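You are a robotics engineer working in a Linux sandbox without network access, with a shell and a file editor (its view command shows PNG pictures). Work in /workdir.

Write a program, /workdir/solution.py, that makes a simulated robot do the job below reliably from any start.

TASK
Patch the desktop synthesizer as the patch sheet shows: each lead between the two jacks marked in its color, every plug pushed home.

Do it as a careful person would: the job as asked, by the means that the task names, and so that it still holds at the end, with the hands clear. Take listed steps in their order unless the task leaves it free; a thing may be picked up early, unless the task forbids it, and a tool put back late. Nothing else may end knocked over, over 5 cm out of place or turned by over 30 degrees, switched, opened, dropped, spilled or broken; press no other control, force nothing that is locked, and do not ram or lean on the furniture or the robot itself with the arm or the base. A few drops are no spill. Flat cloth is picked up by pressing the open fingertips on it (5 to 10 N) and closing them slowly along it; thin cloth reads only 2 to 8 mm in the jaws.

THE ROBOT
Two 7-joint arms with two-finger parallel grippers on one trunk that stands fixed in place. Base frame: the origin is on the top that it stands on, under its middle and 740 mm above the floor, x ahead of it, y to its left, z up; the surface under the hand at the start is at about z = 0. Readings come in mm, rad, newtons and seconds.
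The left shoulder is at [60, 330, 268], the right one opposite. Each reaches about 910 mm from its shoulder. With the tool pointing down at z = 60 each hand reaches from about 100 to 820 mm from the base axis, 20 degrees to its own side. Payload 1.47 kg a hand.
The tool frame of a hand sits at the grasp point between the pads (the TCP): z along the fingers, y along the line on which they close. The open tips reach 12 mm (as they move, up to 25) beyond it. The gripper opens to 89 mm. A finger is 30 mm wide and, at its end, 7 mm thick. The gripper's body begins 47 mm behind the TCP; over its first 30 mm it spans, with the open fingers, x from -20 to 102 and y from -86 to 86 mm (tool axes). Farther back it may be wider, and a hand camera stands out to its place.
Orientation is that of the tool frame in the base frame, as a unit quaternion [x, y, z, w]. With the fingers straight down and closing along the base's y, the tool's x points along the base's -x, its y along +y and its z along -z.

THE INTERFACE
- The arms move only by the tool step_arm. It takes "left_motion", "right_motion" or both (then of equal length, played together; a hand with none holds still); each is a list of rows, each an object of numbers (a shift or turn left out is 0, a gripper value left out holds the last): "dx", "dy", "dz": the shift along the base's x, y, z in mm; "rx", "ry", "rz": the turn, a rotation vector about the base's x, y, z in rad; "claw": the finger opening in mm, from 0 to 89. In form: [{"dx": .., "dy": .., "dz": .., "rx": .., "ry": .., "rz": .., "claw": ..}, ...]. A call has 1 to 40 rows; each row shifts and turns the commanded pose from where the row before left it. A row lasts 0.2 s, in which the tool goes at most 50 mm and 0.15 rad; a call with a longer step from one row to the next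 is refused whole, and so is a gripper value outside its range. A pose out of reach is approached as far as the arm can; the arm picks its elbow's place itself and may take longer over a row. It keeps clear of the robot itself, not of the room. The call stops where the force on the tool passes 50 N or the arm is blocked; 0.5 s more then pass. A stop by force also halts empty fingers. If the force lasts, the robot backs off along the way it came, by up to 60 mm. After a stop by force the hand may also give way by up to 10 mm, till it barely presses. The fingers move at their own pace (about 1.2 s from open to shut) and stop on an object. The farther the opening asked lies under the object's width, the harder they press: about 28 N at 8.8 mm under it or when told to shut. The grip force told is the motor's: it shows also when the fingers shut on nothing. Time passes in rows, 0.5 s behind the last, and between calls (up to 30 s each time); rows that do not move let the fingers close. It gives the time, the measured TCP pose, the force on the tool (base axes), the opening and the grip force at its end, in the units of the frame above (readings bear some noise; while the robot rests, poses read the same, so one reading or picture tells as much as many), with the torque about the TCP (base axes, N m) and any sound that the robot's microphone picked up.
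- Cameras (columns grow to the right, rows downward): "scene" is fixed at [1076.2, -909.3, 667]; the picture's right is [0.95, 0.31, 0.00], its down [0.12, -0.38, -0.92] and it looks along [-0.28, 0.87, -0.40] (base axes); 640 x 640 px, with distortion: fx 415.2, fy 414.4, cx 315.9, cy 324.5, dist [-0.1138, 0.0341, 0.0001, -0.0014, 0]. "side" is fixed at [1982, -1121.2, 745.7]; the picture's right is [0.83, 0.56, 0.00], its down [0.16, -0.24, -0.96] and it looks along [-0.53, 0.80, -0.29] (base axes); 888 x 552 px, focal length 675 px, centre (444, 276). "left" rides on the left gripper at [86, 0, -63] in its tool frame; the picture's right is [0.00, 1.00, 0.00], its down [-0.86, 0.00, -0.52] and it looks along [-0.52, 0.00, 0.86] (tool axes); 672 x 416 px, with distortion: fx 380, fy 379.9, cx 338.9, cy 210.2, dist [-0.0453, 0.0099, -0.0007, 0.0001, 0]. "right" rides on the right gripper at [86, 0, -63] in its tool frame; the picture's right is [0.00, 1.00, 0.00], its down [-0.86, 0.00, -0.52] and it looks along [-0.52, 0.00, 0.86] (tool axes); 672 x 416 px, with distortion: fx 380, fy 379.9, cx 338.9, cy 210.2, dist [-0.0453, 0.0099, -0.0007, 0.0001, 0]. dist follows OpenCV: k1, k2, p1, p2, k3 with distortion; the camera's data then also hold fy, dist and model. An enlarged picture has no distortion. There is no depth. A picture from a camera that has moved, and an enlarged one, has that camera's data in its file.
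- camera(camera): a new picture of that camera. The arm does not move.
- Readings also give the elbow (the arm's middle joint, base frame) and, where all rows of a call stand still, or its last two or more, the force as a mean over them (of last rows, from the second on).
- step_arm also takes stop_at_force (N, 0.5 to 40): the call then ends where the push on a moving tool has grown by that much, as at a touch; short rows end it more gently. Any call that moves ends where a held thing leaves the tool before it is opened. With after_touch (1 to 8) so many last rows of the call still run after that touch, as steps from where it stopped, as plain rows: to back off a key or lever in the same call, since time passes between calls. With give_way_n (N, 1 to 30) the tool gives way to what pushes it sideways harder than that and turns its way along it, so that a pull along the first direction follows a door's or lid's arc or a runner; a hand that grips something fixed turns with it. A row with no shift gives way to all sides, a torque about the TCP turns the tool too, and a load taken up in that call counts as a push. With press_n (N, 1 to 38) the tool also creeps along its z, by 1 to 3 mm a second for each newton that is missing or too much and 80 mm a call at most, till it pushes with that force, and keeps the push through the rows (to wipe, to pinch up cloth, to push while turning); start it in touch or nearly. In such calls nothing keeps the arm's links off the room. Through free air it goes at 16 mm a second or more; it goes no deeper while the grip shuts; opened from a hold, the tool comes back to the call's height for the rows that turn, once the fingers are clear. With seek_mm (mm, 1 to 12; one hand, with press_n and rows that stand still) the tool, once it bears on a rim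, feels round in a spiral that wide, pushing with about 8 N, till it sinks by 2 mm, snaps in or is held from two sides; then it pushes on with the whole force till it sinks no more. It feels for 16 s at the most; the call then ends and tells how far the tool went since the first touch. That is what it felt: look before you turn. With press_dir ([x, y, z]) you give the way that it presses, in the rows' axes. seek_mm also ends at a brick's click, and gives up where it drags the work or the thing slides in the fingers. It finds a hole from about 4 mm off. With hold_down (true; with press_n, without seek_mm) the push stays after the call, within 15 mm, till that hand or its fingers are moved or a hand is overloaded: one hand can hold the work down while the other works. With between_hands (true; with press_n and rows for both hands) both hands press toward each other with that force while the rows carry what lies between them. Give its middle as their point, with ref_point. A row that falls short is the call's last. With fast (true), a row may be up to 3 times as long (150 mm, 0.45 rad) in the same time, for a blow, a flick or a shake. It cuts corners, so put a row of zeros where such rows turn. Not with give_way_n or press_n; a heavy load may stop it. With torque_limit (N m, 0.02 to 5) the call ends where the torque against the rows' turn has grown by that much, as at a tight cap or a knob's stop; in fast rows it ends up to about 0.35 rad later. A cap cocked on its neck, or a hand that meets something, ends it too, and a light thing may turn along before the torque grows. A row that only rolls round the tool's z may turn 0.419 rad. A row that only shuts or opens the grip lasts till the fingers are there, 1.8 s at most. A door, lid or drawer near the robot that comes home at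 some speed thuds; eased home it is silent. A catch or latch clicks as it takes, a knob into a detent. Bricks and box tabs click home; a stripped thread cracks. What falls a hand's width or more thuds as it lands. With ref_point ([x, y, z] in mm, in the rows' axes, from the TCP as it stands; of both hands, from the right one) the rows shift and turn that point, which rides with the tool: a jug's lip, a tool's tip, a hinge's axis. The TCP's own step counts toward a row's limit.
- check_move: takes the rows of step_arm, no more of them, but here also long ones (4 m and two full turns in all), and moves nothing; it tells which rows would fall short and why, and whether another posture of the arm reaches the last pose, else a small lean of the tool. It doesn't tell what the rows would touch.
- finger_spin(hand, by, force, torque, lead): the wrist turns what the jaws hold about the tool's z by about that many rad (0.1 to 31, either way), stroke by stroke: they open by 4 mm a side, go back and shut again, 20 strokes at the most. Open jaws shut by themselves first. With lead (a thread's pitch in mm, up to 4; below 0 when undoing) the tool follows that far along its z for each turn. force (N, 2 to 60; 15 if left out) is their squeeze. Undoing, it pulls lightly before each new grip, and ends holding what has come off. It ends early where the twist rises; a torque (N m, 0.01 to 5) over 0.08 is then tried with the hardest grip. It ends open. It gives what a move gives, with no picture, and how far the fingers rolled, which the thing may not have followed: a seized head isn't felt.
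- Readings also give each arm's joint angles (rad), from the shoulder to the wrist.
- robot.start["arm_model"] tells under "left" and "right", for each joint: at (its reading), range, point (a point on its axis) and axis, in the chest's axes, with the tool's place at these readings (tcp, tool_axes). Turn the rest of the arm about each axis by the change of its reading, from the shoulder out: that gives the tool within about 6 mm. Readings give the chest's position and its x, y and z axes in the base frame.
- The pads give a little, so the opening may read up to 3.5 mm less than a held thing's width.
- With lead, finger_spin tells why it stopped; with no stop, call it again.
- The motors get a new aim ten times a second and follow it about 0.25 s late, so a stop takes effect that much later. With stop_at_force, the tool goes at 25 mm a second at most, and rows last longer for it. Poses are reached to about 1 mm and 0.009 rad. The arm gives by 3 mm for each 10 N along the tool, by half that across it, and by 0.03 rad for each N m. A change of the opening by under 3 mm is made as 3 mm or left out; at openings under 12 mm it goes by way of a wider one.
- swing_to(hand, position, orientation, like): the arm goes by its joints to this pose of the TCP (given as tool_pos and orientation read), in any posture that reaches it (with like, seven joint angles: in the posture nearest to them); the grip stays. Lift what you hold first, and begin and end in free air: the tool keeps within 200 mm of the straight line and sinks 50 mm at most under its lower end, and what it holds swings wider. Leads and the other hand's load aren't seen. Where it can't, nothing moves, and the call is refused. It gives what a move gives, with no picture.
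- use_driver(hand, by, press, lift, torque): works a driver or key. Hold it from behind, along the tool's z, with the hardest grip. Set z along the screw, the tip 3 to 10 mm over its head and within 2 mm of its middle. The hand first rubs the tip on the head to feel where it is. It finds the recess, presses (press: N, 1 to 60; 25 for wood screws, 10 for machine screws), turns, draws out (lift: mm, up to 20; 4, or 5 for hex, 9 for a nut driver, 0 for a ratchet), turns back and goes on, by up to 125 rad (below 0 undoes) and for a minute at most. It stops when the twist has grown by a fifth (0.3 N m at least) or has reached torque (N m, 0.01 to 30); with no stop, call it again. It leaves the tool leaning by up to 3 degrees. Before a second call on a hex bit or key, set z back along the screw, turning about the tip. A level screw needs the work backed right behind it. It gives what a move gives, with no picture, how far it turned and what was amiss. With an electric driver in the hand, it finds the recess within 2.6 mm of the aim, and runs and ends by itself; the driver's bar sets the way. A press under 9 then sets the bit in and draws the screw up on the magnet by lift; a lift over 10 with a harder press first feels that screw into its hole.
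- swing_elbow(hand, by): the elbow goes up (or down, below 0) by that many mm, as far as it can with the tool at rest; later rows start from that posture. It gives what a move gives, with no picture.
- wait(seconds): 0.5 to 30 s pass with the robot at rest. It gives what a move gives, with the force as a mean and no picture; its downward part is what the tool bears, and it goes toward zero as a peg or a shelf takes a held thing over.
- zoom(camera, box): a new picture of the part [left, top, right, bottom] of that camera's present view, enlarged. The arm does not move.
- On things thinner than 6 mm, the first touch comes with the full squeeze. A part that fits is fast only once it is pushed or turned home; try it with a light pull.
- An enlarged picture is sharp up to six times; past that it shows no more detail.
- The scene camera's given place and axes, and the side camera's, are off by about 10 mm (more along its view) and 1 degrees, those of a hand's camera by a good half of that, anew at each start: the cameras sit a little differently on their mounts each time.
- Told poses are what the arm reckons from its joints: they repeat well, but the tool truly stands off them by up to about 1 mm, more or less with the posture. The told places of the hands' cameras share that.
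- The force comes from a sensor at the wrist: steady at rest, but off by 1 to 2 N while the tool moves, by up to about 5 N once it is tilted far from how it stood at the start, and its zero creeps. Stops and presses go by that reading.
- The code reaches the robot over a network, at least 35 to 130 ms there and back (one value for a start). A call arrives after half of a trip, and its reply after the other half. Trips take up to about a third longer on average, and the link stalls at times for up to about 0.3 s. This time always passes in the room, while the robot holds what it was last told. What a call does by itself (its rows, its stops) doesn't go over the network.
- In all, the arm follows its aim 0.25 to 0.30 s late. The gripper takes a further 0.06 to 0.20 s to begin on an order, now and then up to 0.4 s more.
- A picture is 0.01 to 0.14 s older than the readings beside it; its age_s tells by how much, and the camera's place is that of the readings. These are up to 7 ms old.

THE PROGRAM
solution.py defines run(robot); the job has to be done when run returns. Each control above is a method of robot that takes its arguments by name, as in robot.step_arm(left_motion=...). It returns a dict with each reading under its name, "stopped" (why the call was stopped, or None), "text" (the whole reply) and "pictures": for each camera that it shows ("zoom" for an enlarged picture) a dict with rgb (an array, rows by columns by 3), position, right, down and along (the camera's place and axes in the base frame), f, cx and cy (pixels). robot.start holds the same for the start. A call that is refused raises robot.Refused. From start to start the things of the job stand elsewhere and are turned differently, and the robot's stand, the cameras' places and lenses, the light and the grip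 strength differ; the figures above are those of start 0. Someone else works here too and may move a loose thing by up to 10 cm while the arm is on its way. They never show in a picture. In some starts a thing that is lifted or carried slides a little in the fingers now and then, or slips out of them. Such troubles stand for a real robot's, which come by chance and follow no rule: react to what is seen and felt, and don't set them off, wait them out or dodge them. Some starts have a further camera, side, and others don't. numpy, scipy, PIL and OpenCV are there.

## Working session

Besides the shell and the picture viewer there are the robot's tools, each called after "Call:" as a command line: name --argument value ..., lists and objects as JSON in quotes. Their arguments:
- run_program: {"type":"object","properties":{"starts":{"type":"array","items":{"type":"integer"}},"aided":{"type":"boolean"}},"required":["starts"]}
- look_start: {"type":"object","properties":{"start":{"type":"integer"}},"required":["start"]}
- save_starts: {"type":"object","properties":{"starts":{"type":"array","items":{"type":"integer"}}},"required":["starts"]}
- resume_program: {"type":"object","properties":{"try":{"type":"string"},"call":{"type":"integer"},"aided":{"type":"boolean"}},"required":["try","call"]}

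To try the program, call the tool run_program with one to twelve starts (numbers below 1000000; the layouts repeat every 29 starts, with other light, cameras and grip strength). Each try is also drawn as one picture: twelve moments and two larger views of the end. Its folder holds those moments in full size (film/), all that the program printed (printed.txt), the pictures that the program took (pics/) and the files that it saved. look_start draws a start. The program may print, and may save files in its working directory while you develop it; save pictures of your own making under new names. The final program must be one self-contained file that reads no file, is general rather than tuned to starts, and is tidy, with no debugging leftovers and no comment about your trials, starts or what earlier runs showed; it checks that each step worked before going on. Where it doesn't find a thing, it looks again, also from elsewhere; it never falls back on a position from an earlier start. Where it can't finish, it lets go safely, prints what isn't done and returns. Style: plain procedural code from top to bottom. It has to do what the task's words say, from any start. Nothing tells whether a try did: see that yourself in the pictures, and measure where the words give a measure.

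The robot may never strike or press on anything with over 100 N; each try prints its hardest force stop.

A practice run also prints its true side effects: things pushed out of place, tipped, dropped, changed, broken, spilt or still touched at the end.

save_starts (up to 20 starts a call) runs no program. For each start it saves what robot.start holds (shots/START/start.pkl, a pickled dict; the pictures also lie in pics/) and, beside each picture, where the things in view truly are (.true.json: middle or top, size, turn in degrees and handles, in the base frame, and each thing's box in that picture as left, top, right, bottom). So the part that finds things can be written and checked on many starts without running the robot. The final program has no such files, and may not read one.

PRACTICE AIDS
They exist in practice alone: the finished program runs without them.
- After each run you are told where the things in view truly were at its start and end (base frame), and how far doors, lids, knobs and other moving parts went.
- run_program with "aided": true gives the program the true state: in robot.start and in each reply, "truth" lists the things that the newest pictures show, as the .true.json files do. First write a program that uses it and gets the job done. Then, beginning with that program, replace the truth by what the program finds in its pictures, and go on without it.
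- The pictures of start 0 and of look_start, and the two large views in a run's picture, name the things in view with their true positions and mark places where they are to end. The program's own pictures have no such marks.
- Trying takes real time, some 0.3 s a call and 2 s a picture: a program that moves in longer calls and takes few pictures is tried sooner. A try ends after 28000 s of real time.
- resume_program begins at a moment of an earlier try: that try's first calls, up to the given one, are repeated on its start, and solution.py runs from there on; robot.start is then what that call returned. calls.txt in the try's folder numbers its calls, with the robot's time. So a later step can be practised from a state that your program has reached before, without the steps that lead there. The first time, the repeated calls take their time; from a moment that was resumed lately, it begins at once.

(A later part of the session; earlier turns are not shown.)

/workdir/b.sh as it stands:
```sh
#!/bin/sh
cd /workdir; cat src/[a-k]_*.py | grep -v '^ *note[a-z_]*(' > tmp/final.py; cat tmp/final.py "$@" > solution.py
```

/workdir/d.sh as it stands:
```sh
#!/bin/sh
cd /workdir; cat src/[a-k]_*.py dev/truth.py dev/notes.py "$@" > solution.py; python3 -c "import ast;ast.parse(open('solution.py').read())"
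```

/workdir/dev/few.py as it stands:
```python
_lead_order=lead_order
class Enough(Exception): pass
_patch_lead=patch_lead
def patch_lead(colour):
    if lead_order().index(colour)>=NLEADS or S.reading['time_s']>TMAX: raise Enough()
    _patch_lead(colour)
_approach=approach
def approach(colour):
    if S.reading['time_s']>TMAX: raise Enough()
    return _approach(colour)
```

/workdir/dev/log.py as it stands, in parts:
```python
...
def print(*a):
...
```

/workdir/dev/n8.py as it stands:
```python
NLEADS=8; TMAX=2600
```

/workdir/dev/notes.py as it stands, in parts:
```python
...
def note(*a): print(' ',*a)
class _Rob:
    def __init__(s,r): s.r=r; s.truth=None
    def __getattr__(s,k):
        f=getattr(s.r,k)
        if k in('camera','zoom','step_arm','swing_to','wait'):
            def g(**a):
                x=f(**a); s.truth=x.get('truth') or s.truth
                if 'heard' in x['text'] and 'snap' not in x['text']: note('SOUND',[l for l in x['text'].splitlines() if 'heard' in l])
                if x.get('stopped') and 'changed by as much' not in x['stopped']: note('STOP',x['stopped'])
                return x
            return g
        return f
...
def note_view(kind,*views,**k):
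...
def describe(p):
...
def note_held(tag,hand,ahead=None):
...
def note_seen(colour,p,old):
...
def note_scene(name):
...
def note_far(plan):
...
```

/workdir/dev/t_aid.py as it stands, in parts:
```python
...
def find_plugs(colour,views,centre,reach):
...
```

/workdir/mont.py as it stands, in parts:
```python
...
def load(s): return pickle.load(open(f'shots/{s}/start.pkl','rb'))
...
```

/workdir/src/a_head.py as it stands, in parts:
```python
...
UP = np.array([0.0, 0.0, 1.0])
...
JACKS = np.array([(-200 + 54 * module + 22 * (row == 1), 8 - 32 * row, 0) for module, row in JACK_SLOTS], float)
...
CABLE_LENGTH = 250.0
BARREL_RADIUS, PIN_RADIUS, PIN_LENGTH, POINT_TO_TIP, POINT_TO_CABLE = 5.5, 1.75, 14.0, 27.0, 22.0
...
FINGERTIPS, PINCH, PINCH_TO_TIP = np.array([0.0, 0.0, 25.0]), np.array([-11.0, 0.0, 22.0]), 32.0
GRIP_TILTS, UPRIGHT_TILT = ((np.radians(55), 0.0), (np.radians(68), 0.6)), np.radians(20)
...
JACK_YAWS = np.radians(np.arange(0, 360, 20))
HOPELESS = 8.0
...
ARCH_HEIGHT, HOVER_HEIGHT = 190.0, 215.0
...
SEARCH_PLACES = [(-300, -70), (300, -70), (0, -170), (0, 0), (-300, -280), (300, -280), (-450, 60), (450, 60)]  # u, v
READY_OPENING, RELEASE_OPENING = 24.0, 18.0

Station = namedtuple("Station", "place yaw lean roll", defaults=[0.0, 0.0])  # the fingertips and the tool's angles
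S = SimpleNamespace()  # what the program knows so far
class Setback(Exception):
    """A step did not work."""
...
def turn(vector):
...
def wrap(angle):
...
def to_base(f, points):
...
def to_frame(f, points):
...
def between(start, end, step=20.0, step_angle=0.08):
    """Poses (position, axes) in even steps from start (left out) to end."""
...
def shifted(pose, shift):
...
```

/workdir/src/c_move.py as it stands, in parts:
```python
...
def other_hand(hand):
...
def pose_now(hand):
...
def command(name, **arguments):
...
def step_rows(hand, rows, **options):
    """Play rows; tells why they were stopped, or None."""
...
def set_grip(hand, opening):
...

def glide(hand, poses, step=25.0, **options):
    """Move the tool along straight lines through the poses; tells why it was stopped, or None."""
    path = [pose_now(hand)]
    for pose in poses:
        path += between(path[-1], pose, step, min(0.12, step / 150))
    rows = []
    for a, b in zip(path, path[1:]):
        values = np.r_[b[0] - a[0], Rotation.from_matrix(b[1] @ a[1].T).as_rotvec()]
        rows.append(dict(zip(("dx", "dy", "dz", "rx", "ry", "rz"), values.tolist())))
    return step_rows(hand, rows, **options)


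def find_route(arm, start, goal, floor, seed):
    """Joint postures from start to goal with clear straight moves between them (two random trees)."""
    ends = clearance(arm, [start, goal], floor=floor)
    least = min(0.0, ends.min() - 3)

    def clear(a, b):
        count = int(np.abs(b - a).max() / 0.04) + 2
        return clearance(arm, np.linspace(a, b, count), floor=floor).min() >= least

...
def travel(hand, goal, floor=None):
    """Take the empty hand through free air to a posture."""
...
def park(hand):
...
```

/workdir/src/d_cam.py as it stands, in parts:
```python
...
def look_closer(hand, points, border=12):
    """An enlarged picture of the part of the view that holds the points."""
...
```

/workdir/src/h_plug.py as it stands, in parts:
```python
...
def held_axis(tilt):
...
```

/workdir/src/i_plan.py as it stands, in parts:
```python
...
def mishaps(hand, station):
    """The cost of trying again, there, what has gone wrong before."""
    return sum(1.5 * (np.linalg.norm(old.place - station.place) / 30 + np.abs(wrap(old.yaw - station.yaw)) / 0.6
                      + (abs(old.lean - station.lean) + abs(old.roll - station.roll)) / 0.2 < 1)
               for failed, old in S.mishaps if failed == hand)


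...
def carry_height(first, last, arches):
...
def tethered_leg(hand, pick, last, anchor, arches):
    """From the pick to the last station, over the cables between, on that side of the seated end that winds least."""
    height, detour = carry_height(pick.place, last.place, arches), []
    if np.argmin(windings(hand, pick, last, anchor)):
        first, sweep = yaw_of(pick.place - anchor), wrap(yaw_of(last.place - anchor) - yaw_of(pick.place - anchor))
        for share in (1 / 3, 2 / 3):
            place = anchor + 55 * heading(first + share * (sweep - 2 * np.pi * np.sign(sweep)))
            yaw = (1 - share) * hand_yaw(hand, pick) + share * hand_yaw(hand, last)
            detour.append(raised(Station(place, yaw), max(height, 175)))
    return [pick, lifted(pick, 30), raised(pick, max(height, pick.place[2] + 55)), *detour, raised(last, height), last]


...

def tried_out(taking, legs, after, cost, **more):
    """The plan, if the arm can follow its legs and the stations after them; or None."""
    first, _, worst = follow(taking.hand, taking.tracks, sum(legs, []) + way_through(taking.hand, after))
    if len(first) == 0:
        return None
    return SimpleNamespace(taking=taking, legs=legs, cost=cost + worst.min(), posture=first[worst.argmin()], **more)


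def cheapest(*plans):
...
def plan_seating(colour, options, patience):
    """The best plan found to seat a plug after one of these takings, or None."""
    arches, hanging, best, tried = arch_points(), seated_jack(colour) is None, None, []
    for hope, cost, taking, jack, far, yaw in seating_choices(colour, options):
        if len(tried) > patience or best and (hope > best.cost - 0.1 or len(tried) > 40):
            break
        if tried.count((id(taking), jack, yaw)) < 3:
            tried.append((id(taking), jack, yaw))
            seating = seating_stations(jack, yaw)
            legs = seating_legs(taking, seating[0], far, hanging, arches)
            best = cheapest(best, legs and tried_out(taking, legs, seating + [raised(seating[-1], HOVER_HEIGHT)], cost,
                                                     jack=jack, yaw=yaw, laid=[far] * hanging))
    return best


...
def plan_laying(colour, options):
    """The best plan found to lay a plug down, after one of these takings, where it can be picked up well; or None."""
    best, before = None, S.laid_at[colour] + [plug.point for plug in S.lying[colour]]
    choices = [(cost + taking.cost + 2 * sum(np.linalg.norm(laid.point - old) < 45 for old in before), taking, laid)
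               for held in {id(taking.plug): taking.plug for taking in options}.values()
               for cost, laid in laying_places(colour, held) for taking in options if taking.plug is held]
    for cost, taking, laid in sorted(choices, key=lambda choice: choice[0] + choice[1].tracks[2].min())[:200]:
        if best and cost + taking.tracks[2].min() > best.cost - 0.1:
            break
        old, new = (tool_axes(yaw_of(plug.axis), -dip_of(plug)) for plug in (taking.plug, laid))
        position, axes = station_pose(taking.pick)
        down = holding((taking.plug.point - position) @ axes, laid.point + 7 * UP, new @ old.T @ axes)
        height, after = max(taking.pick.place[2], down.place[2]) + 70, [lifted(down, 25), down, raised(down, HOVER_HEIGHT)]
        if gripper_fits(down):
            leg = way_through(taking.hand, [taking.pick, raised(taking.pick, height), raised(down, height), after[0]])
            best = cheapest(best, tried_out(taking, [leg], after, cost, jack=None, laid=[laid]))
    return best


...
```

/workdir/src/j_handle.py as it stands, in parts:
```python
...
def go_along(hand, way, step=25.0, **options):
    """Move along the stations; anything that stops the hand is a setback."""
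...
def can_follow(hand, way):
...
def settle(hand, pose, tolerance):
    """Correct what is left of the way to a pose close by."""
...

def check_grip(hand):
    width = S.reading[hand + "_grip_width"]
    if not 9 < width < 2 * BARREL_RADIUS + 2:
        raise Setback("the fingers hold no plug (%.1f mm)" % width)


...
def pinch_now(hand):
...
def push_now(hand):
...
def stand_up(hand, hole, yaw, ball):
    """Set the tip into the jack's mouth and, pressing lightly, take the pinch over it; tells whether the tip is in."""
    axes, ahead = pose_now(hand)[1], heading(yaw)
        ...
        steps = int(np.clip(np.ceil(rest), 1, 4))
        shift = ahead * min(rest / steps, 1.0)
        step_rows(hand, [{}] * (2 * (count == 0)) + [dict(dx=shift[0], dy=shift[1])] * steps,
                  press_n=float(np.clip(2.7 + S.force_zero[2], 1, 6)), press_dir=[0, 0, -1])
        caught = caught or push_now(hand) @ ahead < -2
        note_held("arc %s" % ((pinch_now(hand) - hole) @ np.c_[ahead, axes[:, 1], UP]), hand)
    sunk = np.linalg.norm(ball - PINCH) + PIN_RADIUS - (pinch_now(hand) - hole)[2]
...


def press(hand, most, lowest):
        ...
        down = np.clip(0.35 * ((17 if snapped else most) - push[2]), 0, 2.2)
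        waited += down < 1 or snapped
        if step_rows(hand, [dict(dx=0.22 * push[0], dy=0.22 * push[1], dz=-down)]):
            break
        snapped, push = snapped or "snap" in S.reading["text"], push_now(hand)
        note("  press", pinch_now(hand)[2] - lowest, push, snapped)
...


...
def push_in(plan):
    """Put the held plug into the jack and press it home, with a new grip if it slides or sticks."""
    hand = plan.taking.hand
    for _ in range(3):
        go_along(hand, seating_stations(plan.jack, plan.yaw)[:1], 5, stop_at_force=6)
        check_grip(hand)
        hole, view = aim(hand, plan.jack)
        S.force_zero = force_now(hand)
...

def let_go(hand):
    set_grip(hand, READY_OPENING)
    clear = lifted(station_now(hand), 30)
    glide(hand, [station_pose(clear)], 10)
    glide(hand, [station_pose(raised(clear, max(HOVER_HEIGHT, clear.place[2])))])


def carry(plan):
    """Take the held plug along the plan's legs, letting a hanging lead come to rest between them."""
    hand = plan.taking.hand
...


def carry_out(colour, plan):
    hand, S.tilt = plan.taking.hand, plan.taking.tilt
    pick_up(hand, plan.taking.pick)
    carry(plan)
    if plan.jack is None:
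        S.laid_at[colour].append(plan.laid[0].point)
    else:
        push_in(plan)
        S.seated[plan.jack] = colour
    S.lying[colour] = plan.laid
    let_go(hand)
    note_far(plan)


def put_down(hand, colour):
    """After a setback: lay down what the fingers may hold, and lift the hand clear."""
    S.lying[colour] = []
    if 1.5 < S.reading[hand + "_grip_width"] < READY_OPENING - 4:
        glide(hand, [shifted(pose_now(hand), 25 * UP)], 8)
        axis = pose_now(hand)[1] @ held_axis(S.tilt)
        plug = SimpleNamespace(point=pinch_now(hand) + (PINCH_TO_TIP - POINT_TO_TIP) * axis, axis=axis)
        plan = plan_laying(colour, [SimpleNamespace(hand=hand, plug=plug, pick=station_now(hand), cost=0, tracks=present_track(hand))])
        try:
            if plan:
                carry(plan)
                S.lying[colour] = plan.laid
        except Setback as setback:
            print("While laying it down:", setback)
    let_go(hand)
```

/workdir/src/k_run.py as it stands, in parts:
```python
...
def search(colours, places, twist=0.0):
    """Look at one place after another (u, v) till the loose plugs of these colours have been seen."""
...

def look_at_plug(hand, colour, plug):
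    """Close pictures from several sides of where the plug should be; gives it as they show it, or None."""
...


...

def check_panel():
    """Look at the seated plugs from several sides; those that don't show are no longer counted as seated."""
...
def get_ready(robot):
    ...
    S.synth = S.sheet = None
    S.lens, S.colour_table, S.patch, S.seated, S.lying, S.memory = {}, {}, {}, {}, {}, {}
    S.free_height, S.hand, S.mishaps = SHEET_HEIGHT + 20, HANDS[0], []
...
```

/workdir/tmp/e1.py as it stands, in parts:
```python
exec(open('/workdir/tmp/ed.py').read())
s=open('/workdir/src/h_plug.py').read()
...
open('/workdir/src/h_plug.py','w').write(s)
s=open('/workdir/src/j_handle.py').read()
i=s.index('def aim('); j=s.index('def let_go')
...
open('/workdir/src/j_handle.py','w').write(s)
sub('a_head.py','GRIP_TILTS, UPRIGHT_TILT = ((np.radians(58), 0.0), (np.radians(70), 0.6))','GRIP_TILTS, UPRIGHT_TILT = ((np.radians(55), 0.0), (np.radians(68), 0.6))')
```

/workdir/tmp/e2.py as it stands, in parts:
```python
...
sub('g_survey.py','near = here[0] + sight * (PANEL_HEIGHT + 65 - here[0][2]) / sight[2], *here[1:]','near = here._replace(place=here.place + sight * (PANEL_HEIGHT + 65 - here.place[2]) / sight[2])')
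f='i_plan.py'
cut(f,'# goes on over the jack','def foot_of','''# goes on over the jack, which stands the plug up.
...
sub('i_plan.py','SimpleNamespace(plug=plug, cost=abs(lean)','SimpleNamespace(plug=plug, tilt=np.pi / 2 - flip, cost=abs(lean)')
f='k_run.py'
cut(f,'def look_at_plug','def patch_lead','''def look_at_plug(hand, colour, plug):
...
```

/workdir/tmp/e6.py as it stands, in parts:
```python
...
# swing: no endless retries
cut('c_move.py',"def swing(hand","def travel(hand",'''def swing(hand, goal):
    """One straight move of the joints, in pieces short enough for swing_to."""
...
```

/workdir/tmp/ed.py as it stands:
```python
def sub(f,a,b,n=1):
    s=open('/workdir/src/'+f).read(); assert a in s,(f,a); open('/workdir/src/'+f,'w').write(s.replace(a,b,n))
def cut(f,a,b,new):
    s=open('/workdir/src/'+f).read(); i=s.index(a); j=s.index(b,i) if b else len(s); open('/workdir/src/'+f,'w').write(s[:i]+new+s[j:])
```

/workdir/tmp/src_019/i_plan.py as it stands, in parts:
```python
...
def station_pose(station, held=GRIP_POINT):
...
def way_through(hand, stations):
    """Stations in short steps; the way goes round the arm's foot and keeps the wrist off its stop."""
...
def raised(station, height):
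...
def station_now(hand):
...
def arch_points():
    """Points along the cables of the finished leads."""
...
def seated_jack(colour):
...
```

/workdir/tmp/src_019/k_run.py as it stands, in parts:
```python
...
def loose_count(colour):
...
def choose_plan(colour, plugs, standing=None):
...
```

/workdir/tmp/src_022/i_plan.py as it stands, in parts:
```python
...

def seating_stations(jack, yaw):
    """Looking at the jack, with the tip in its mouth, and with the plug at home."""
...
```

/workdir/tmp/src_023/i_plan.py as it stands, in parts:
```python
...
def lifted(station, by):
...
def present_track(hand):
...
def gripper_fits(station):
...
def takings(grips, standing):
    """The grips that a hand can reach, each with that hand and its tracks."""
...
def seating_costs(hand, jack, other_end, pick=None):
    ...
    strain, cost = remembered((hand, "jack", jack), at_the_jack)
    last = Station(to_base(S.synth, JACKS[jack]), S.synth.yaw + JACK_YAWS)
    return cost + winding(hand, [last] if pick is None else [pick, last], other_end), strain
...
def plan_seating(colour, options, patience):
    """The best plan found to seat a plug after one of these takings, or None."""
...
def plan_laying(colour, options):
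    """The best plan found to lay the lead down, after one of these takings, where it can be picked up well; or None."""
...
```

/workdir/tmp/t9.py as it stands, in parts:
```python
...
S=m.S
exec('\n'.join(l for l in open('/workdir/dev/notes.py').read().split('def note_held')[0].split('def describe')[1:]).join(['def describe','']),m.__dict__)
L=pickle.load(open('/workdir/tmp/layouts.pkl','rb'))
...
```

```bash
cd /workdir && grep -E "arc |press|from |caught|stuck|regrip|sideways" runs/023_start5/log.txt | tr -s ' ' | cut -c1-110 | sed -n 1,75p; python3 - <<'E'
import pickle
D=pickle.load(open('/workdir/runs/025_start1/x2.pkl','rb'))
print([d[3] for d in D if 'row ' not in d[3]][:1])
E
```

```text
 253.1 arc [-21.7 0.8 22.9] T tilt 43 [ 1.3 0.7 27.9] z63 F [-5.6 -0.2 -1. ] w11.2
 254.6 arc [-20.1 0.8 24. ] T tilt 40 [ 0.8 0.4 28.2] z64 F [-8.3 1.2 3. ] w11.2
 256.1 arc [-16.5 0.2 26.7] T tilt 32 [-0.6 0.2 29.5] z66 F [-7.5 0.7 5.7] w11.2
 257.6 arc [-11.1 0.3 28.8] T tilt 21 [-3.2 0.2 31.7] z67 F [-5.7 0.8 4.4] w11.2
 259.0 arc [-5.9 0.1 30. ] T tilt 12 [-4.4 1. 33.4] z67 F [-3.7 -0.2 2.2] w11.2
 260.5 arc [-2. 0.9 29.8] T tilt 6 [-6. 0.4 33.8] z67 F [-3.9 -0.1 1.9] w11.2
 262.0 arc [ 1.6 0.8 29.7] T tilt 1 [-7.7 -0.3 34.3] z67 F [-3.6 -0.4 1.7] w11.2
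 262.0 caught True sunk 3.81
 262.0 from 16.68
 262.9 press 14.45 [0.4 2.4 3.9] False
 263.7 press 12.55 [-0.1 2.3 4.7] False
 264.5 press 11.47 [-1.8 0.1 8.1] False
 265.4 press 10.27 [-3.1 -0.6 11. ] False
 266.2 press 7.58 [-1.1 -1.3 11. ] True
 267.0 press 6.40 [-1.6 0.1 10.7] True
 267.8 press 6.26 [-2.7 0. 16.2] True
 316.4 arc [-18.5 0.4 24.6] T tilt 34 [-0.3 -0.1 28.2] z65 F [-4.4 0.6 1.7] w11.2
 317.9 arc [-16.3 0.6 25.5] T tilt 30 [-1.1 -1. 28.4] z66 F [-8.9 -0.9 4.7] w11.2
 319.4 arc [-12.2 0.2 27.2] T tilt 22 [-2.9 0. 29.9] z67 F [-8.6 -1.1 4.8] w11.2
 320.9 arc [-7. 0.1 28.1] T tilt 12 [-4.5 0.1 31.5] z67 F [-6.6 -0.9 3.2] w11.2
 322.4 arc [-2.5 0.1 28.4] T tilt 4 [-6. 0. 31.3] z68 F [-5.6 -1.1 2.7] w11.2
 323.9 arc [ 2.3 0.2 28.4] T tilt 4 [-8.4 -0.4 32.2] z68 F [-5.5 -1.1 1.9] w11.2
 323.9 caught True sunk 4.13
 323.9 from 15.44
 324.9 press 14.85 [ 0.3 -3.8 3.3] False
 325.7 press 13.60 [-0.5 -4.1 6.8] False
 326.5 press 11.64 [-1.5 -3. 7.1] False
 327.3 press 11.10 [-1.4 -1.9 10.8] False
 328.2 press 10.92 [-2.6 -2.9 15.5] False
 329.0 press 10.55 [-2.4 -3.8 19.6] False
 329.8 press 10.45 [-3.2 -3. 24.6] False
 330.6 press 10.08 [-4.1 -4.2 28.8] False
 331.4 press 8.85 [-0.3 -3.3 26. ] False
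 332.2 press 4.65 [ 1.8 -0.7 16.2] True
 405.0 arc [-16. 0.1 28.5] T tilt 28 [-0.6 0.2 31.4] z66 F [-3.4 0.2 1.9] w11.2
 406.5 arc [-12.8 0.2 29.7] T tilt 23 [-1.4 -0.3 31.9] z67 F [-5.6 -0.8 3.8] w11.2
 408.0 arc [-8.4 0.2 30.7] T tilt 15 [-3.1 -0.6 33.7] z67 F [-4.5 -0. 1.5] w11.2
 409.5 arc [-3.4 0.4 30.7] T tilt 7 [-5.1 0.1 34.4] z67 F [-4. -1.3 3. ] w11.2
 411.0 arc [ 1.2 0.6 30.5] T tilt 1 [-7.5 -0.5 35.1] z67 F [-3.4 -1.5 3.1] w11.2
 411.0 caught True sunk 4.31
 411.0 from 17.47
 411.9 press 16.67 [-0.4 -3.3 5.4] False
 412.7 press 14.30 [ 0.6 -1.3 3.7] False
 413.5 press 13.40 [ 0. -1.6 6.6] False
 414.3 press 12.33 [-0.9 -2.2 10.1] False
 415.1 press 11.84 [-2.4 -2.2 13.8] False
 415.9 press 9.10 [-0.9 -1.4 11.9] False
 416.7 press 7.24 [-0.5 -1. 12. ] True
 417.5 press 7.14 [-2. -2.1 16.6] True
 461.2 arc [-16.4 -0.1 24.8] T tilt 33 [-2.5 0.7 29.3] z65 F [-6.9 1.8 5.4] w11.2
 462.7 arc [-11.2 -0.2 27. ] T tilt 22 [-4.7 0.1 30.3] z67 F [-4.6 0.2 3.4] w11.2
 464.2 arc [-8. -0.5 27.8] T tilt 16 [-5.3 1. 31.4] z67 F [-4.9 0.5 3.2] w11.2
 465.7 arc [-4. -0.6 28.2] T tilt 8 [-6.5 0.5 31.2] z68 F [-4.8 0.3 2.5] w11.2
 467.2 arc [ 0.2 -0.4 28.5] T tilt 1 [-8.4 0.8 32.2] z68 F [-4.6 0.3 1.9] w11.2
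 468.3 arc [ 1.8 -0.4 28.5] T tilt 2 [-8.9 0.6 32.4] z68 F [-4.5 0.4 2. ] w11.2
 468.3 caught True sunk 3.56
 468.3 from 15.51
 469.2 press 14.58 [-3.9 0.5 4.6] False
 470.0 press 13.61 [-2.7 0.1 6.7] False
 470.8 press 11.21 [-2.4 0. 5.6] False
 471.6 press 10.87 [-1.9 0.2 7.8] False
 472.4 press 10.20 [-3.1 -0.3 11.8] False
 473.2 press 9.70 [-3. -0.4 15.3] False
 474.0 press 9.30 [-3.9 -2.2 19.5] False
 474.8 press 8.87 [-3.8 -2. 21.4] False
 475.6 press 8.47 [-4.3 -1. 24.3] False
 476.4 press 4.94 [-1. -0.7 20.3] True
 553.9 arc [-19.7 0.5 23.9] T tilt 49 [-1.3 -0.2 31.1] z62 F [-4.2 1.5 4.3] w9.7
 555.3 arc [-16.4 -0.2 26.3] T tilt 43 [-2.1 -0.2 32.9] z63 F [-6. 0.5 6.4] w9.2
 556.4 arc [-11.2 1.4 25.3] T tilt 90 [-11.5 7.5 42.8] z56 F [0.1 0.2 0. ] w0.0
 557.9 arc [-7.1 1. 20.9] T tilt 90 [-16.9 7.8 40.1] z56 F [-0.3 0.3 0.2] w0.0
 559.4 arc [-3.1 1.1 16.3] T tilt 90 [-22.3 7.8 37.2] z56 F [-0.3 0.3 0.4] w0.0
 560.9 arc [ 0.2 1.2 12.1] T tilt 90 [-26.8 7.7 34.4] z56 F [-0.2 0.4 0.3] w0.0
 562.0 arc [ 2.1 1. 11.3] T tilt 90 [-28.9 7.9 34.2] z56 F [-0.7 1.6 3.6] w0.0
 562.0 caught True sunk 22.24
[]
```

```bash
cd /workdir && python3 - <<'E'
import pickle
D=pickle.load(open('/workdir/runs/025_start1/x2.pkl','rb'))
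print({d[3] for d in D if '(row ' not in d[3]})
E
for r in runs/02[123]_start*; do echo $r $(grep -E "picked|touch [0-9]|touched|left the tool" $r/log.txt | sed -E 's/.*picked.* w/p/; s/.*touch [0-9].* w/t/; s/.*touched at.*/T/; s/.*left the tool.*/LOST/' | tr '\n' ' '); done; grep -B8 "553.9   arc" runs/023_start5/log.txt | cut -c1-130
```

```text
{'every row is in reach'}
runs/021_start0 p11.2 t11.2 p11.2 t11.2 p11.2 t11.2 p11.6 t11.6
runs/021_start2 p11.2 t11.2 p11.5 t11.2 p11.2 t11.2 t11.2 t11.2
runs/022_start2 p11.2 t11.2 p11.5 t11.2 p11.2 t11.2 p11.5 t11.2 p11.2 t11.2
runs/022_start5 p11.2 t11.2 p11.6 t11.6 p11.2 t11.2 p11.2 t11.2 p11.2 t11.2 p11.2 t11.2 p11.6 t11.6
runs/022_start7 p11.3 t11.3 p11.3 t11.3 p11.3 t11.3 T p0.0 p12.1 t12.1 p11.3 t11.3 p11.3 t11.3
runs/023_start1 T p10.4 t10.0 LOST T p11.1 t10.7 LOST T p11.1 t11.1 p11.1 t11.1 p11.5 p11.1 p11.8
runs/023_start4 T p10.4 t9.9 LOST p12.0 t12.0 p0.0 p0.0 p11.2 t11.2
runs/023_start5 p11.2 t11.2 p11.2 t11.2 p11.2 t11.2 p11.6 t11.6 T p10.4 t9.9 LOST p12.0 t12.0 p12.0 t12.0 p11.2 t11.2
 507.7   then l j8 3.5 t68 r-17 yaw 160 H 345 rest [ 100 -157  -41] -50
 515.4   touched at [-0.1 -0.2  3.9]
 517.7   picked T tilt 90 [-0.8 -0.7 31.6] z14 F [1.4 0.2 0.3] w10.4
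 531.9   hang [[-75, 11, -246], [-69, -21, -246], [-70, -23, -246], [-76, 5, -246]]
 541.5   far [ 131. -198.  -43.] tilt 78
 543.5   hole offset [-0.4  0.3  0. ] 1
 548.3   touch 26.6 T tilt 47 [-1.5 -0.8 30.8] z65 F [-0.1  0.1  0.5] w9.9
 548.3   pin 1.41 [16.2 -1.1 38.4]
 553.9   arc [-19.7   0.5  23.9] T tilt 49 [-1.3 -0.2 31.1] z62 F [-4.2  1.5  4.3] w9.7
```

```bash
cd /workdir && cat > tmp/e7.py <<'E'
exec(open('/workdir/tmp/ed.py').read())
sub('a_head.py',"READY_OPENING, RELEASE_OPENING = 24.0, 18.0","READY_OPENING, RELEASE_OPENING = 24.0, 18.0\nFIRM_WIDTH = 10.75  # a narrower grip has only the barrel's upper side")
# rows and the robot's own check
cut('c_move.py',"def glide","def find_route",'''def rows_along(path):
    return [dict(zip(("dx", "dy", "dz", "rx", "ry", "rz"),
                     np.r_[b[0] - a[0], Rotation.from_matrix(b[1] @ a[1].T).as_rotvec()].tolist()))
            for a, b in zip(path, path[1:])]


def glide(hand, poses, step=25.0, **options):
    """Move the tool along straight lines through the poses; tells why it was stopped, or None."""
    path = [pose_now(hand)]
    for pose in poses:
        path += between(path[-1], pose, step, min(0.12, step / 150))
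    return step_rows(hand, rows_along(path), **options)


def falls_short(hand, way, ends):
    """Whether the robot itself finds that, after the poses of the way, the hand would not reach all those of the ends."""
    rows = rows_along([pose_now(hand), *way[::len(way) // 36 + 1], *ends])
    try:
        told = S.robot.check_move(**{hand + "_motion": rows})["text"]
    except S.robot.Refused:
        return False
    short = [int(word) for word in told.split("(")[0].replace(",", " ").split() if word.isdigit()]
    note("check", told) if short else None
    return max(short, default=0) > len(rows) - len(ends)


''')
sub('c_move.py','''    note("check", told) if short else None\n''','''    note_if(short, "check", told[-150:])\n''')
# planning
sub('i_plan.py','''    return sum(1.5 * (np.linalg.norm(old.place - station.place) / 30 + np.abs(wrap(old.yaw - station.yaw)) / 0.6
                      + (abs(old.lean - station.lean) + abs(old.roll - station.roll)) / 0.2 < 1)
               for failed, old in S.mishaps if failed == hand)''','''    return sum(cost * (np.linalg.norm(old.place - station.place) / 30 + np.abs(wrap(old.yaw - station.yaw)) / spread
                       + (abs(old.lean - station.lean) + abs(old.roll - station.roll)) / 0.2 < 1)
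               for failed, old, cost, spread in S.mishaps if failed == hand)''')
sub('i_plan.py','''def seating_stations''','''def jack_mark(jack, yaw):
    return Station(to_base(S.synth, JACKS[jack]), yaw)


def seating_stations''')
sub('i_plan.py',"last = Station(to_base(S.synth, JACKS[jack]), S.synth.yaw + JACK_YAWS)","last = jack_mark(jack, S.synth.yaw + JACK_YAWS)")
sub('i_plan.py','''    return [pick, lifted(pick, 30), raised(pick, max(height, pick.place[2] + 55)), *detour, raised(last, height), last]''',
'''    nearer = pick._replace(place=pick.place + (anchor - pick.place) * (height - 110) / 450)
    return [pick, lifted(pick, 30), raised(nearer, max(height, pick.place[2] + 55)), *detour, raised(last, height), last]''')
sub('i_plan.py','''def tried_out(taking, legs, after, cost, **more):
    """The plan, if the arm can follow its legs and the stations after them; or None."""
''','''def strains_cable(colour, taking, leg):
    """Whether the leg takes the plug farther from the lead's seated end than the cable allows."""
    if seated_jack(colour) is None:
        return False
    top = to_base(S.synth, JACKS[seated_jack(colour)] + 35 * UP)
    reach = np.linalg.norm([station.place - top for station in [taking.pick, *leg]], axis=1)
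    return reach.max() > max(reach[0] + 8, CABLE_LENGTH)


def tried_out(colour, taking, legs, after, cost, **more):
    """The plan, if the cable allows its legs and the arm can follow them and the stations after them; or None."""
    if legs is None or strains_cable(colour, taking, legs[0]):
        return None
''')
sub('i_plan.py','''            best = cheapest(best, legs and tried_out(taking, legs, seating + [raised(seating[-1], HOVER_HEIGHT)], cost,
                                                     jack=jack, yaw=yaw, laid=[far] * hanging))''','''            best = cheapest(best, tried_out(colour, taking, legs, seating + [raised(seating[-1], HOVER_HEIGHT)], cost,
                                            jack=jack, yaw=yaw, laid=[far] * hanging))''')
sub('i_plan.py','''        height, after = max(taking.pick.place[2], down.place[2]) + 70, [lifted(down, 25), down, raised(down, HOVER_HEIGHT)]
        if gripper_fits(down):
''','''        if gripper_fits(down):
            height = max(taking.pick.place[2] + 45, carry_height(taking.pick.place, down.place, arch_points()) - 25)
            after = [lifted(down, 25), down, raised(down, HOVER_HEIGHT)]
''')
sub('i_plan.py',"tried_out(taking, [leg]","tried_out(colour, taking, [leg]")
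# handling
cut('j_handle.py',"def check_grip","def aim",'''def grip_width(hand):
    return S.reading[hand + "_grip_width"]


def check_grip(hand, least=9.0):
    if not least < grip_width(hand) < 2 * BARREL_RADIUS + 2:
        raise Setback("the fingers have no good hold of the plug (%.1f mm)" % grip_width(hand))


def pick_up(hand, pick, least):
    """The fingertips go down round the barrel, or till they feel what it lies on; deeper if the hold is poor."""
    above = lifted(pick, 18)
    go_along(hand, way_through(hand, [station_now(hand), raised(pick, HOVER_HEIGHT), above]), 35)
    command("wait", seconds=0.5)
    settle(hand, station_pose(above), 1.2)
    for deeper in (0, 2):
        pose = station_pose(lifted(pick, -deeper))
        touched = glide(hand, [pose], 3, stop_at_force=4)
        if touched:
            note("touched at", (pose_now(hand)[0] - pose[0]))
            glide(hand, [shifted(pose_now(hand), UP)])
        else:
            settle(hand, pose, 0.8)
        set_grip(hand, 0)
        note_held("picked", hand)
        width = grip_width(hand)
        if least < width < 2 * BARREL_RADIUS + 2:
            return
        set_grip(hand, READY_OPENING)
        if touched:
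            break
    raise Setback("the fingers got no good hold of the plug (%.1f mm)" % width)


''')
sub('j_handle.py','''        shift = ahead * min(rest / steps, 1.0)
''','''        shift = ahead * min(rest / steps, 1.0) + caught * axes[:, 1] * np.clip(0.4 * push_now(hand) @ axes[:, 1], -1, 1) / steps
''')
sub('j_handle.py','''        caught = caught or push_now(hand) @ ahead < -2
''','''        check_grip(hand, 7)
        caught = caught or push_now(hand) @ ahead < -2
''')
sub('j_handle.py','''        waited += down < 1 or snapped
        if step_rows(hand, [dict(dx=0.22 * push[0], dy=0.22 * push[1], dz=-down)]):
            break
''','''        before = pinch_now(hand)[2]
        if step_rows(hand, [dict(dx=0.27 * push[0], dy=0.27 * push[1], dz=-down)]):
            break
        waited += snapped or down < 1 and before - pinch_now(hand)[2] < 0.3
''')
sub('j_handle.py','''    hand = plan.taking.hand
    for _ in range(3):
        go_along(hand, seating_stations(plan.jack, plan.yaw)[:1], 5, stop_at_force=6)
        check_grip(hand)
''','''    hand, S.trying = plan.taking.hand, jack_mark(plan.jack, plan.yaw)
    for _ in range(3):
        go_along(hand, seating_stations(plan.jack, plan.yaw)[:1], 5, stop_at_force=6)
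        check_grip(hand, FIRM_WIDTH - 0.3)
''')
cut('j_handle.py',"def let_go","def carry(",'''def let_go(hand):
    set_grip(hand, RELEASE_OPENING)
    clear = lifted(station_now(hand), 30)
    glide(hand, [station_pose(clear)], 10)
    glide(hand, [station_pose(raised(clear, max(HOVER_HEIGHT, clear.place[2])))])
    set_grip(hand, READY_OPENING)


''')
cut('j_handle.py',"def carry_out",None,'''def carry_out(colour, plan):
    hand, S.tilt = plan.taking.hand, plan.taking.tilt
    pick_up(hand, plan.taking.pick, 9 if plan.jack is None else FIRM_WIDTH)
    carry(plan)
    S.lying[colour] = plan.laid
    if plan.jack is None:
        S.laid_at[colour].append(plan.laid[0].point)
    else:
        push_in(plan)
        S.seated[plan.jack], S.seating[plan.jack] = colour, plan
    let_go(hand)
    note_far(plan)


def put_down(hand, colour):
    """After a setback: lay down what the fingers may hold, and lift the hand clear."""
    laid = []
    if 1.5 < grip_width(hand) < RELEASE_OPENING - 2:
        glide(hand, [shifted(pose_now(hand), 25 * UP)], 8)
        axis = pose_now(hand)[1] @ held_axis(max(S.tilt, 0.9))
        plug = SimpleNamespace(point=pinch_now(hand) + (PINCH_TO_TIP - POINT_TO_TIP) * axis, axis=axis)
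        held = SimpleNamespace(hand=hand, plug=plug, pick=station_now(hand), cost=0, tracks=present_track(hand))
        plan = plan_laying(colour, [held])
        try:
            if plan:
                carry(plan)
                laid = plan.laid
        except Setback as setback:
            print("While laying it down:", setback)
    S.lying[colour] = laid
    let_go(hand)
''')
cut('k_run.py',"def look_at_plug","def check_panel",'''def look_at_plug(hand, colour, point, over):
    """Close pictures from several sides of the station over the point; gives the plug as they show it, or None."""
    corners = point + 95 * np.array([[1, 0, 0], [-1, 0, 0], [0, 1, 0], [0, -1, 0]])
    views, best = [], None
    for shift, lean in (((0, 65), 0.1), ((0, -65), 0.1), ((-70, 0), 0.3), ((70, 0), -0.1), ((0, 0), 0.1), ((0, 0), None)):
        viewpoint = over if lean is None else Station(over.place + turn(UP * over.yaw)[:, :2] @ shift, over.yaw, lean)
        way = way_through(hand, [station_now(hand), viewpoint])
        if not can_follow(hand, way):
            continue
        go_along(hand, way, 40)
        views.append(look_closer(hand, corners))
        if len(views) > 1:
            best = max(filter(plausible, find_plugs(colour, views, point, 130, 0.62)), default=None,
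                       key=lambda seen: seen.score - np.linalg.norm(seen.point - point) / 500)
            if len(views) > 3 or best and best.score > 0.82:
                break
    note_view("plug", *views, centre=point, colour=colour)
    return best


def measure_plug(colour, taking):
    """Look at the plug from over its pick, and once more if it lies far from there."""
    over = raised(taking.pick, HOVER_HEIGHT)
    seen = look_at_plug(taking.hand, colour, taking.plug.point, over)
    if seen is None:
        raise Setback("the %s plug is not where it was" % colour)
    off = (seen.point - taking.plug.point) * [1, 1, 0]
    if np.linalg.norm(off) > 40:
        seen = look_at_plug(taking.hand, colour, seen.point, over._replace(place=over.place + off)) or seen
    note_seen(colour, seen, taking.plug)
    S.lying[colour] = [seen if plug is taking.plug else plug for plug in S.lying[colour]]
    return seen


def robot_agrees(plan):
    """Ask the robot whether it will reach the plug and the jack; a place that it won't is shunned from now on."""
    hand, pick = plan.taking.hand, plan.taking.pick
    way = way_through(hand, [station_now(hand), raised(pick, HOVER_HEIGHT), pick])
    checks = [(way, [pick], pick)]
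    if plan.jack is not None:
        checks.append((way + sum(plan.legs, []), seating_stations(plan.jack, plan.yaw), jack_mark(plan.jack, plan.yaw)))
    for stations, ends, mark in checks:
        if falls_short(hand, list(map(station_pose, stations)), list(map(station_pose, ends))):
            S.mishaps.append((hand, mark, HOPELESS, 0.2))
            return False
    return True


def stand_by(plan):
    S.hand, S.trying = plan.taking.hand, plan.taking.pick
    park(other_hand(S.hand))
    travel(S.hand, plan.posture)


def approach(colour):
    """Bring a hand over a loose plug of the lead and measure the plug; gives the plan to go on from there."""
    measured = None
    for _ in range(6):
        plan = choose_plan(colour, S.lying[colour])
        if plan is None:
            raise Setback("no way to take a plug of the %s lead" % colour)
        note("plan", colour, describe(plan))
        stand_by(plan)
        if plan.taking.plug is not measured:
            measured = measure_plug(colour, plan.taking)
            first, plan = plan, choose_plan(colour, [measured], S.hand)
            if plan is None or (plan.jack is None) > (first.jack is None) or plan.cost > first.cost + 1:
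                continue
            note("then", describe(plan))
        if robot_agrees(plan):
            S.trying = plan.taking.pick
            return plan
    raise Setback("no steady plan for the %s lead" % colour)


def approach_seated(colour):
    """Gives a plan to pull the lead's seated plug out and seat it anew, which lays its loose plug elsewhere."""
    old = S.seating[seated_jack(colour)]
    grip = SimpleNamespace(plug=None, tilt=UPRIGHT_TILT, pick=seating_stations(old.jack, old.yaw)[-1], cost=0)
    S.mishaps.append((old.taking.hand, jack_mark(old.jack, old.yaw), 3, 0.6))
    del S.seated[old.jack]
    try:
        plan = plan_seating(colour, takings([grip], None), 250)
        if plan is None:
            raise Setback("no way to seat the %s lead anew" % colour)
        note("pull", colour, describe(plan))
        stand_by(plan)
    except Setback:
        S.seated[old.jack] = colour
        raise
    return plan


def find_lead(colour, twist):
    near = to_frame(S.synth, S.last_place[colour])[:2]
    places = sorted(SEARCH_PLACES, key=lambda place: np.linalg.norm(place - near))
    search([colour], [(np.clip(near[0], -150, 150), -90)] + places, twist)


def patch_lead(colour):
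    """Seat the lead's loose plugs, looking for them anew after each setback."""
    setbacks = 0
    for attempt in range(9):
        if loose_count(colour) == 0:
            return
        try:
            S.trying = None
            if setbacks > 2 and loose_count(colour) == 1:
                setbacks = 0
                carry_out(colour, approach_seated(colour))
                continue
            if not S.lying[colour]:
                find_lead(colour, 0.5 * (attempt % 3 - 1))
            carry_out(colour, approach(colour))
            note_scene(colour)
            setbacks = 0
        except Setback as setback:
            print("The %s lead: %s" % (colour, setback))
            note_scene("fail_" + colour)
            setbacks += 1
            if S.trying is not None:
                S.mishaps.append((S.hand, S.trying, 1.5, 0.6))
                S.last_place[colour] = S.trying.place
            put_down(S.hand, colour)


''')
sub('k_run.py',"S.lens, S.colour_table, S.patch, S.seated, S.lying, S.memory = {}, {}, {}, {}, {}, {}","S.lens, S.colour_table, S.patch, S.seated, S.seating, S.lying, S.memory = {}, {}, {}, {}, {}, {}, {}")
s=open('/workdir/dev/notes.py').read()
s=s.replace("class _Rob:","def note_if(c,*a):\n    if c: note(*a)\nclass _Rob:")
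open('/workdir/dev/notes.py','w').write(s)
E
python3 tmp/e7.py; ./b.sh dev/truth.py; export OMP_NUM_THREADS=1 OPENBLAS_NUM_THREADS=1; (python3 tmp/t9.py 1 0 > tmp/o1.txt 2>&1 &  python3 tmp/t9.py 25 2 > tmp/o2.txt 2>&1; wait); cat tmp/o1.txt tmp/o2.txt | sed 's/ roll 0.0//g'
```

```text
start 1 feet [-531. -140.  128. -184.]
whi move right 7.28 [([283., 123.])] 11s | r j15 6.3 t55 r0 yaw 160 H 345 rest [272 18 -41] 20 1s | r j18 2.1 t68 r0 yaw 20 H 135  0s
blu r j11 5.2 t55 r0 yaw 60 H 345 rest [-148 -132 -41] -150 5s | l j17 2.5 t55 r0 yaw 100 H 204  0s
pur r j13 3.6 t55 r0 yaw 20 H 345 rest [ -68 -157 -41] -130 6s | l j12 0.5 t55 r0 yaw -120 H 172  0s
pin r j14 4.2 t68 r0 yaw 80 H 540 rest [ -73 -162 -41] -140 5s | l j9 0.7 t55 r0 yaw -120 H 135  0s
gre r j7 3.8 t55 r0 yaw 60 H 345 rest [-294 -130 -41] -160 5s | r j10 2.1 t68 r0 yaw 160 H 225  0s
yel r j3 5.2 t68 r0 yaw 60 H 540 rest [-289 -162 -41] -140 4s | l j8 1.8 t55 r0 yaw 20 H 217  0s
ora r j5 4.0 t55 r0 yaw 20 H 345 rest [-257 -130 -41] -140 6s | r j4 1.0 t55 r0 yaw -140 H 172  0s
red r j2 2.0 t55 r0 yaw 20 H 345 rest [-311 -130 -41] -140 10s | r j1 0.5 t55 r0 yaw -140 H 135  0s
start 0 feet [ 215.  347. -445.  342.]
red l j1 1.1 t55 r0 yaw 140 H 345 rest [ -14 -164 -41] -30 7s | l j2 0.5 t55 r0 yaw 0 H 135  0s
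ora r j5 2.5 t55 r0 yaw 20 H 345 rest [-200 -178 -41] -120 10s | r j4 0.5 t55 r0 yaw -100 H 135  0s
yel l j8 2.4 t55 r0 yaw 20 H 345 rest [-176 -157 -41] -130 9s | r j3 1.3 t55 r0 yaw -60 H 225  0s
gre r j10 1.3 t55 r0 yaw 20 H 345 rest [-122 -157 -41] -130 9s | r j7 0.5 t55 r0 yaw -100 H 220  0s
pin l j14 1.5 t55 r0 yaw 0 H 345 rest [ -73 -162 -41] -140 8s | l j9 0.8 t55 r0 yaw -100 H 216  0s
pur r j12 3.9 t55 r0 yaw 40 H 345 rest [-170 -164 -41] -150 10s | r j13 1.1 t55 r0 yaw 20 H 214  0s
blu l j17 2.9 t55 r0 yaw 0 H 345 rest [ -62 -164 -41] -150 10s | l j11 1.8 t55 r0 yaw -80 H 225  0s
whi l j18 2.2 t55 r0 yaw 160 H 345 rest [ 316 -157 -41] -50 7s | l j15 1.0 t55 r0 yaw -100 H 224  0s
start 25 feet [-208. -184.  452. -155.]
red move left 5.78 [([-257., 169.])] 11s | l j1 3.5 t55 r0 yaw 80 H 345 rest [ -14 -164 -41] -30 0s | r j2 0.9 t55 r0 yaw -40 H 135  0s
ora move left 6.94 [([-321., 169.])] 12s | l j5 4.6 t55 r0 yaw 160 H 470 rest [ 73 -130 -41] -40 0s | r j4 1.1 t55 r0 yaw -40 H 225  0s
yel l j8 4.4 t55 r0 yaw 160 H 345 rest [ 127 -130 -41] -40 5s | r j3 1.8 t55 r0 yaw -60 H 225  0s
gre move left 6.09 [([-360., 114.])] 8s | l j10 4.3 t68 r0 yaw 160 H 540 rest [ 181 -130 -41] -40 0s | r j7 1.3 t55 r0 yaw -60 H 225  0s
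pin l j14 3.6 t55 r0 yaw 40 H 345 rest [ -46 -189 -41] -130 6s | r j9 2.2 t55 r-16 yaw -100 H 217  1s
pur move left 6.49 [([-297., 175.])] 9s | l j13 4.5 t55 r0 yaw 160 H 540 rest [ 208 -157 -41] -50 0s | l j12 1.1 t55 r0 yaw -40 H 215  0s
blu l j17 3.5 t55 r0 yaw 20 H 345 rest [ -62 -164 -41] -150 7s | l j11 2.9 t55 r-16 yaw -80 H 225  1s
whi l j18 2.7 t55 r0 yaw 20 H 345 rest [ 40 -157 -41] -130 6s | l j15 1.1 t55 r0 yaw -80 H 225  0s
start 2 feet [ 437.  299. -218.  377.]
red r j1 1.6 t55 r0 yaw 140 H 345 rest [ -14 -164 -41] -30 6s | r j2 0.5 t55 r0 yaw 20 H 135  0s
ora r j5 2.1 t55 r0 yaw 20 H 345 rest [-230 -157 -41] -130 8s | r j4 0.7 t55 r0 yaw -100 H 135  0s
yel l j8 2.7 t55 r0 yaw 160 H 345 rest [ 100 -157 -41] -50 9s | l j3 1.1 t55 r0 yaw -40 H 225  0s
gre r j10 2.7 t55 r0 yaw 20 H 345 rest [-122 -157 -41] -130 10s | r j7 0.6 t55 r0 yaw -100 H 221  0s
pin l j9 2.8 t55 r0 yaw 120 H 345 rest [ 148 -164 -41] -30 11s | l j14 0.4 t55 r0 yaw 0 H 135  0s
pur r j12 3.5 t55 r0 yaw 0 H 345 rest [-170 -164 -41] -150 11s | r j13 0.7 t55 r0 yaw 20 H 215  0s
blu l j17 3.6 t55 r0 yaw -140 H 345 rest [326 18 -41] 20 10s | r j11 2.1 t55 r0 yaw 80 H 225  0s
whi l j18 1.8 t55 r0 yaw 160 H 345 rest [ 286 -178 -41] -60 11s | l j15 0.9 t55 r0 yaw -100 H 225  0s
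```

```bash
cd /workdir && echo "TRUTH_HELD=False" > dev/fast.py && ./d.sh dev/n8.py dev/few.py dev/fast.py && cp -r src tmp/src_026
```

```text
(no output)
```

Call:
run_program --starts '[30,33,31]' --aided true

```text
start 30: the program ran to its end; ended at 2607 s after 1984 calls; force stops 0; side effects: skiff lead white is still touched; picture: runs/026_start30/film.png
truly, at the start (base frame, mm): red mini lead middle [151.0, 140.0, 11.0]; red mini plug middle [-2.0, 148.0, 14.0], turned 84.0 degrees; red mini plug middle [304.0, 131.0, 14.0], turned -96.0 degrees; orange mini lead middle [155.0, 203.0, 11.0]; orange mini plug middle [1.0, 212.0, 14.0], turned 84.0 degrees; orange mini plug middle [308.0, 195.0, 14.0], turned -96.0 degrees; yellow mini lead middle [169.0, -490.0, 11.0]; yellow mini plug middle [15.0, -485.0, 14.0], turned 86.0 degrees; yellow mini plug middle [322.0, -495.0, 14.0], turned -94.0 degrees; green mini lead middle [153.0, 172.0, 11.0]; green mini plug middle [0.0, 180.0, 14.0], turned 84.0 degrees; green mini plug middle [306.0, 163.0, 14.0], turned -96.0 degrees; blue mini lead middle [167.0, -554.0, 11.0]; blue mini plug middle [13.0, -549.0, 14.0], turned 86.0 degrees; blue mini plug middle [320.0, -559.0, 14.0], turned -94.0 degrees; purple mini lead middle [149.0, 108.0, 11.0]
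truly, at the end (base frame, mm): red mini lead middle [174.0, 35.0, 143.0]; red mini plug middle [145.0, 51.0, 57.0], turned -45.0 degrees; red mini plug middle [212.0, 0.0, 57.0], turned 117.0 degrees; orange mini lead middle [184.0, -61.0, 118.0]; orange mini plug middle [215.0, -54.0, 57.0], turned -99.0 degrees; orange mini plug middle [148.0, -3.0, 57.0], turned 23.0 degrees; yellow mini lead middle [181.0, -93.0, 112.0]; yellow mini plug middle [217.0, -108.0, 57.0], turned -142.0 degrees; yellow mini plug middle [181.0, -24.0, 57.0], turned 2.0 degrees; green mini lead middle [181.0, -134.0, 85.0]; green mini plug middle [220.0, -162.0, 57.0], turned -96.0 degrees; green mini plug middle [151.0, -57.0, 57.0], turned 133.0 degrees; blue mini lead middle [117.0, -234.0, 45.0]; blue mini plug middle [162.0, -273.0, 57.0], turned 164.0 degrees; blue mini plug middle [90.0, -247.0, 6.0], turned 81.0 degrees; purple mini lead middle [178.0, -189.0, 142.0]

start 33: the program ran to its end; ended at 2601 s after 1948 calls; force stops 0; side effects: none; picture: runs/026_start33/film.png
truly, at the start (base frame, mm): red mini lead middle [142.0, 440.0, 11.0]; red mini plug middle [-12.0, 439.0, 14.0], turned 88.0 degrees; red mini plug middle [295.0, 440.0, 14.0], turned -93.0 degrees; orange mini lead middle [142.0, 504.0, 11.0]; orange mini plug middle [-12.0, 503.0, 14.0], turned 88.0 degrees; orange mini plug middle [295.0, 504.0, 14.0], turned -92.0 degrees; yellow mini lead middle [165.0, -184.0, 11.0]; yellow mini plug middle [11.0, -184.0, 14.0], turned 88.0 degrees; yellow mini plug middle [318.0, -184.0, 14.0], turned -92.0 degrees; green mini lead middle [142.0, 472.0, 11.0]; green mini plug middle [-12.0, 471.0, 14.0], turned 88.0 degrees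; green mini plug middle [295.0, 472.0, 14.0], turned -92.0 degrees; blue mini lead middle [165.0, -248.0, 11.0]; blue mini plug middle [11.0, -248.0, 14.0], turned 88.0 degrees; blue mini plug middle [318.0, -248.0, 14.0], turned -92.0 degrees; purple mini lead middle [142.0, 408.0, 11.0]
truly, at the end (base frame, mm): red mini lead middle [205.0, 225.0, 115.0]; red mini plug middle [223.0, 212.0, 57.0], turned 72.0 degrees; red mini plug middle [159.0, 266.0, 57.0], turned -150.0 degrees; orange mini lead middle [201.0, 210.0, 109.0]; orange mini plug middle [159.0, 212.0, 57.0], turned 58.0 degrees; orange mini plug middle [224.0, 159.0, 57.0], turned -116.0 degrees; yellow mini lead middle [146.0, 106.0, 64.0]; yellow mini plug middle [83.0, 105.0, 6.0], turned 2.0 degrees; yellow mini plug middle [191.0, 190.0, 57.0], turned -179.0 degrees; green mini lead middle [208.0, 123.0, 131.0]; green mini plug middle [159.0, 158.0, 57.0], turned -54.0 degrees; green mini plug middle [224.0, 50.0, 58.0], turned 105.0 degrees; blue mini lead middle [220.0, -123.0, 80.0]; blue mini plug middle [269.0, -243.0, 18.0], turned -93.0 degrees; blue mini plug middle [161.0, -58.0, 58.0], turned 108.0 degrees; purple mini lead middle [217.0, 58.0, 119.0]

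start 31: the program ran to its end; ended at 2686 s after 2165 calls; force stops 0; side effects: none; picture: runs/026_start31/film.png
truly, at the start (base frame, mm): red mini lead middle [507.0, -374.0, 11.0]; red mini plug middle [660.0, -372.0, 14.0], turned -92.0 degrees; red mini plug middle [353.0, -376.0, 14.0], turned 88.0 degrees; orange mini lead middle [508.0, -438.0, 11.0]; orange mini plug middle [661.0, -436.0, 14.0], turned -92.0 degrees; orange mini plug middle [354.0, -440.0, 14.0], turned 88.0 degrees; yellow mini lead middle [485.0, 234.0, 11.0]; yellow mini plug middle [638.0, 234.0, 14.0], turned -92.0 degrees; yellow mini plug middle [332.0, 234.0, 14.0], turned 88.0 degrees; green mini lead middle [507.0, -406.0, 11.0]; green mini plug middle [661.0, -404.0, 14.0], turned -92.0 degrees; green mini plug middle [354.0, -408.0, 14.0], turned 88.0 degrees; blue mini lead middle [485.0, 298.0, 11.0]; blue mini plug middle [638.0, 298.0, 14.0], turned -92.0 degrees; blue mini plug middle [332.0, 298.0, 14.0], turned 88.0 degrees; purple mini lead middle [506.0, -342.0, 11.0]
truly, at the end (base frame, mm): red mini lead middle [307.0, -304.0, 146.0]; red mini plug middle [308.0, -269.0, 59.0], turned -118.0 degrees; red mini plug middle [302.0, -353.0, 60.0], turned 32.0 degrees; orange mini lead middle [313.0, -293.0, 121.0]; orange mini plug middle [352.0, -238.0, 59.0], turned -131.0 degrees; orange mini plug middle [346.0, -321.0, 60.0], turned 125.0 degrees; yellow mini lead middle [342.0, -240.0, 108.0]; yellow mini plug middle [345.0, -282.0, 59.0], turned 178.0 degrees; yellow mini plug middle [396.0, -206.0, 59.0], turned 13.0 degrees; green mini lead middle [444.0, -205.0, 88.0]; green mini plug middle [432.0, -203.0, 62.0], turned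 -178.0 degrees; green mini plug middle [389.0, -221.0, 58.0], turned -82.0 degrees; blue mini lead middle [510.0, -172.0, 87.0]; blue mini plug middle [477.0, -188.0, 60.0], turned -134.0 degrees; blue mini plug middle [565.0, -164.0, 60.0], turned 74.0 degrees; purple mini lead middle [469.0, -180.0, 118.0]
```

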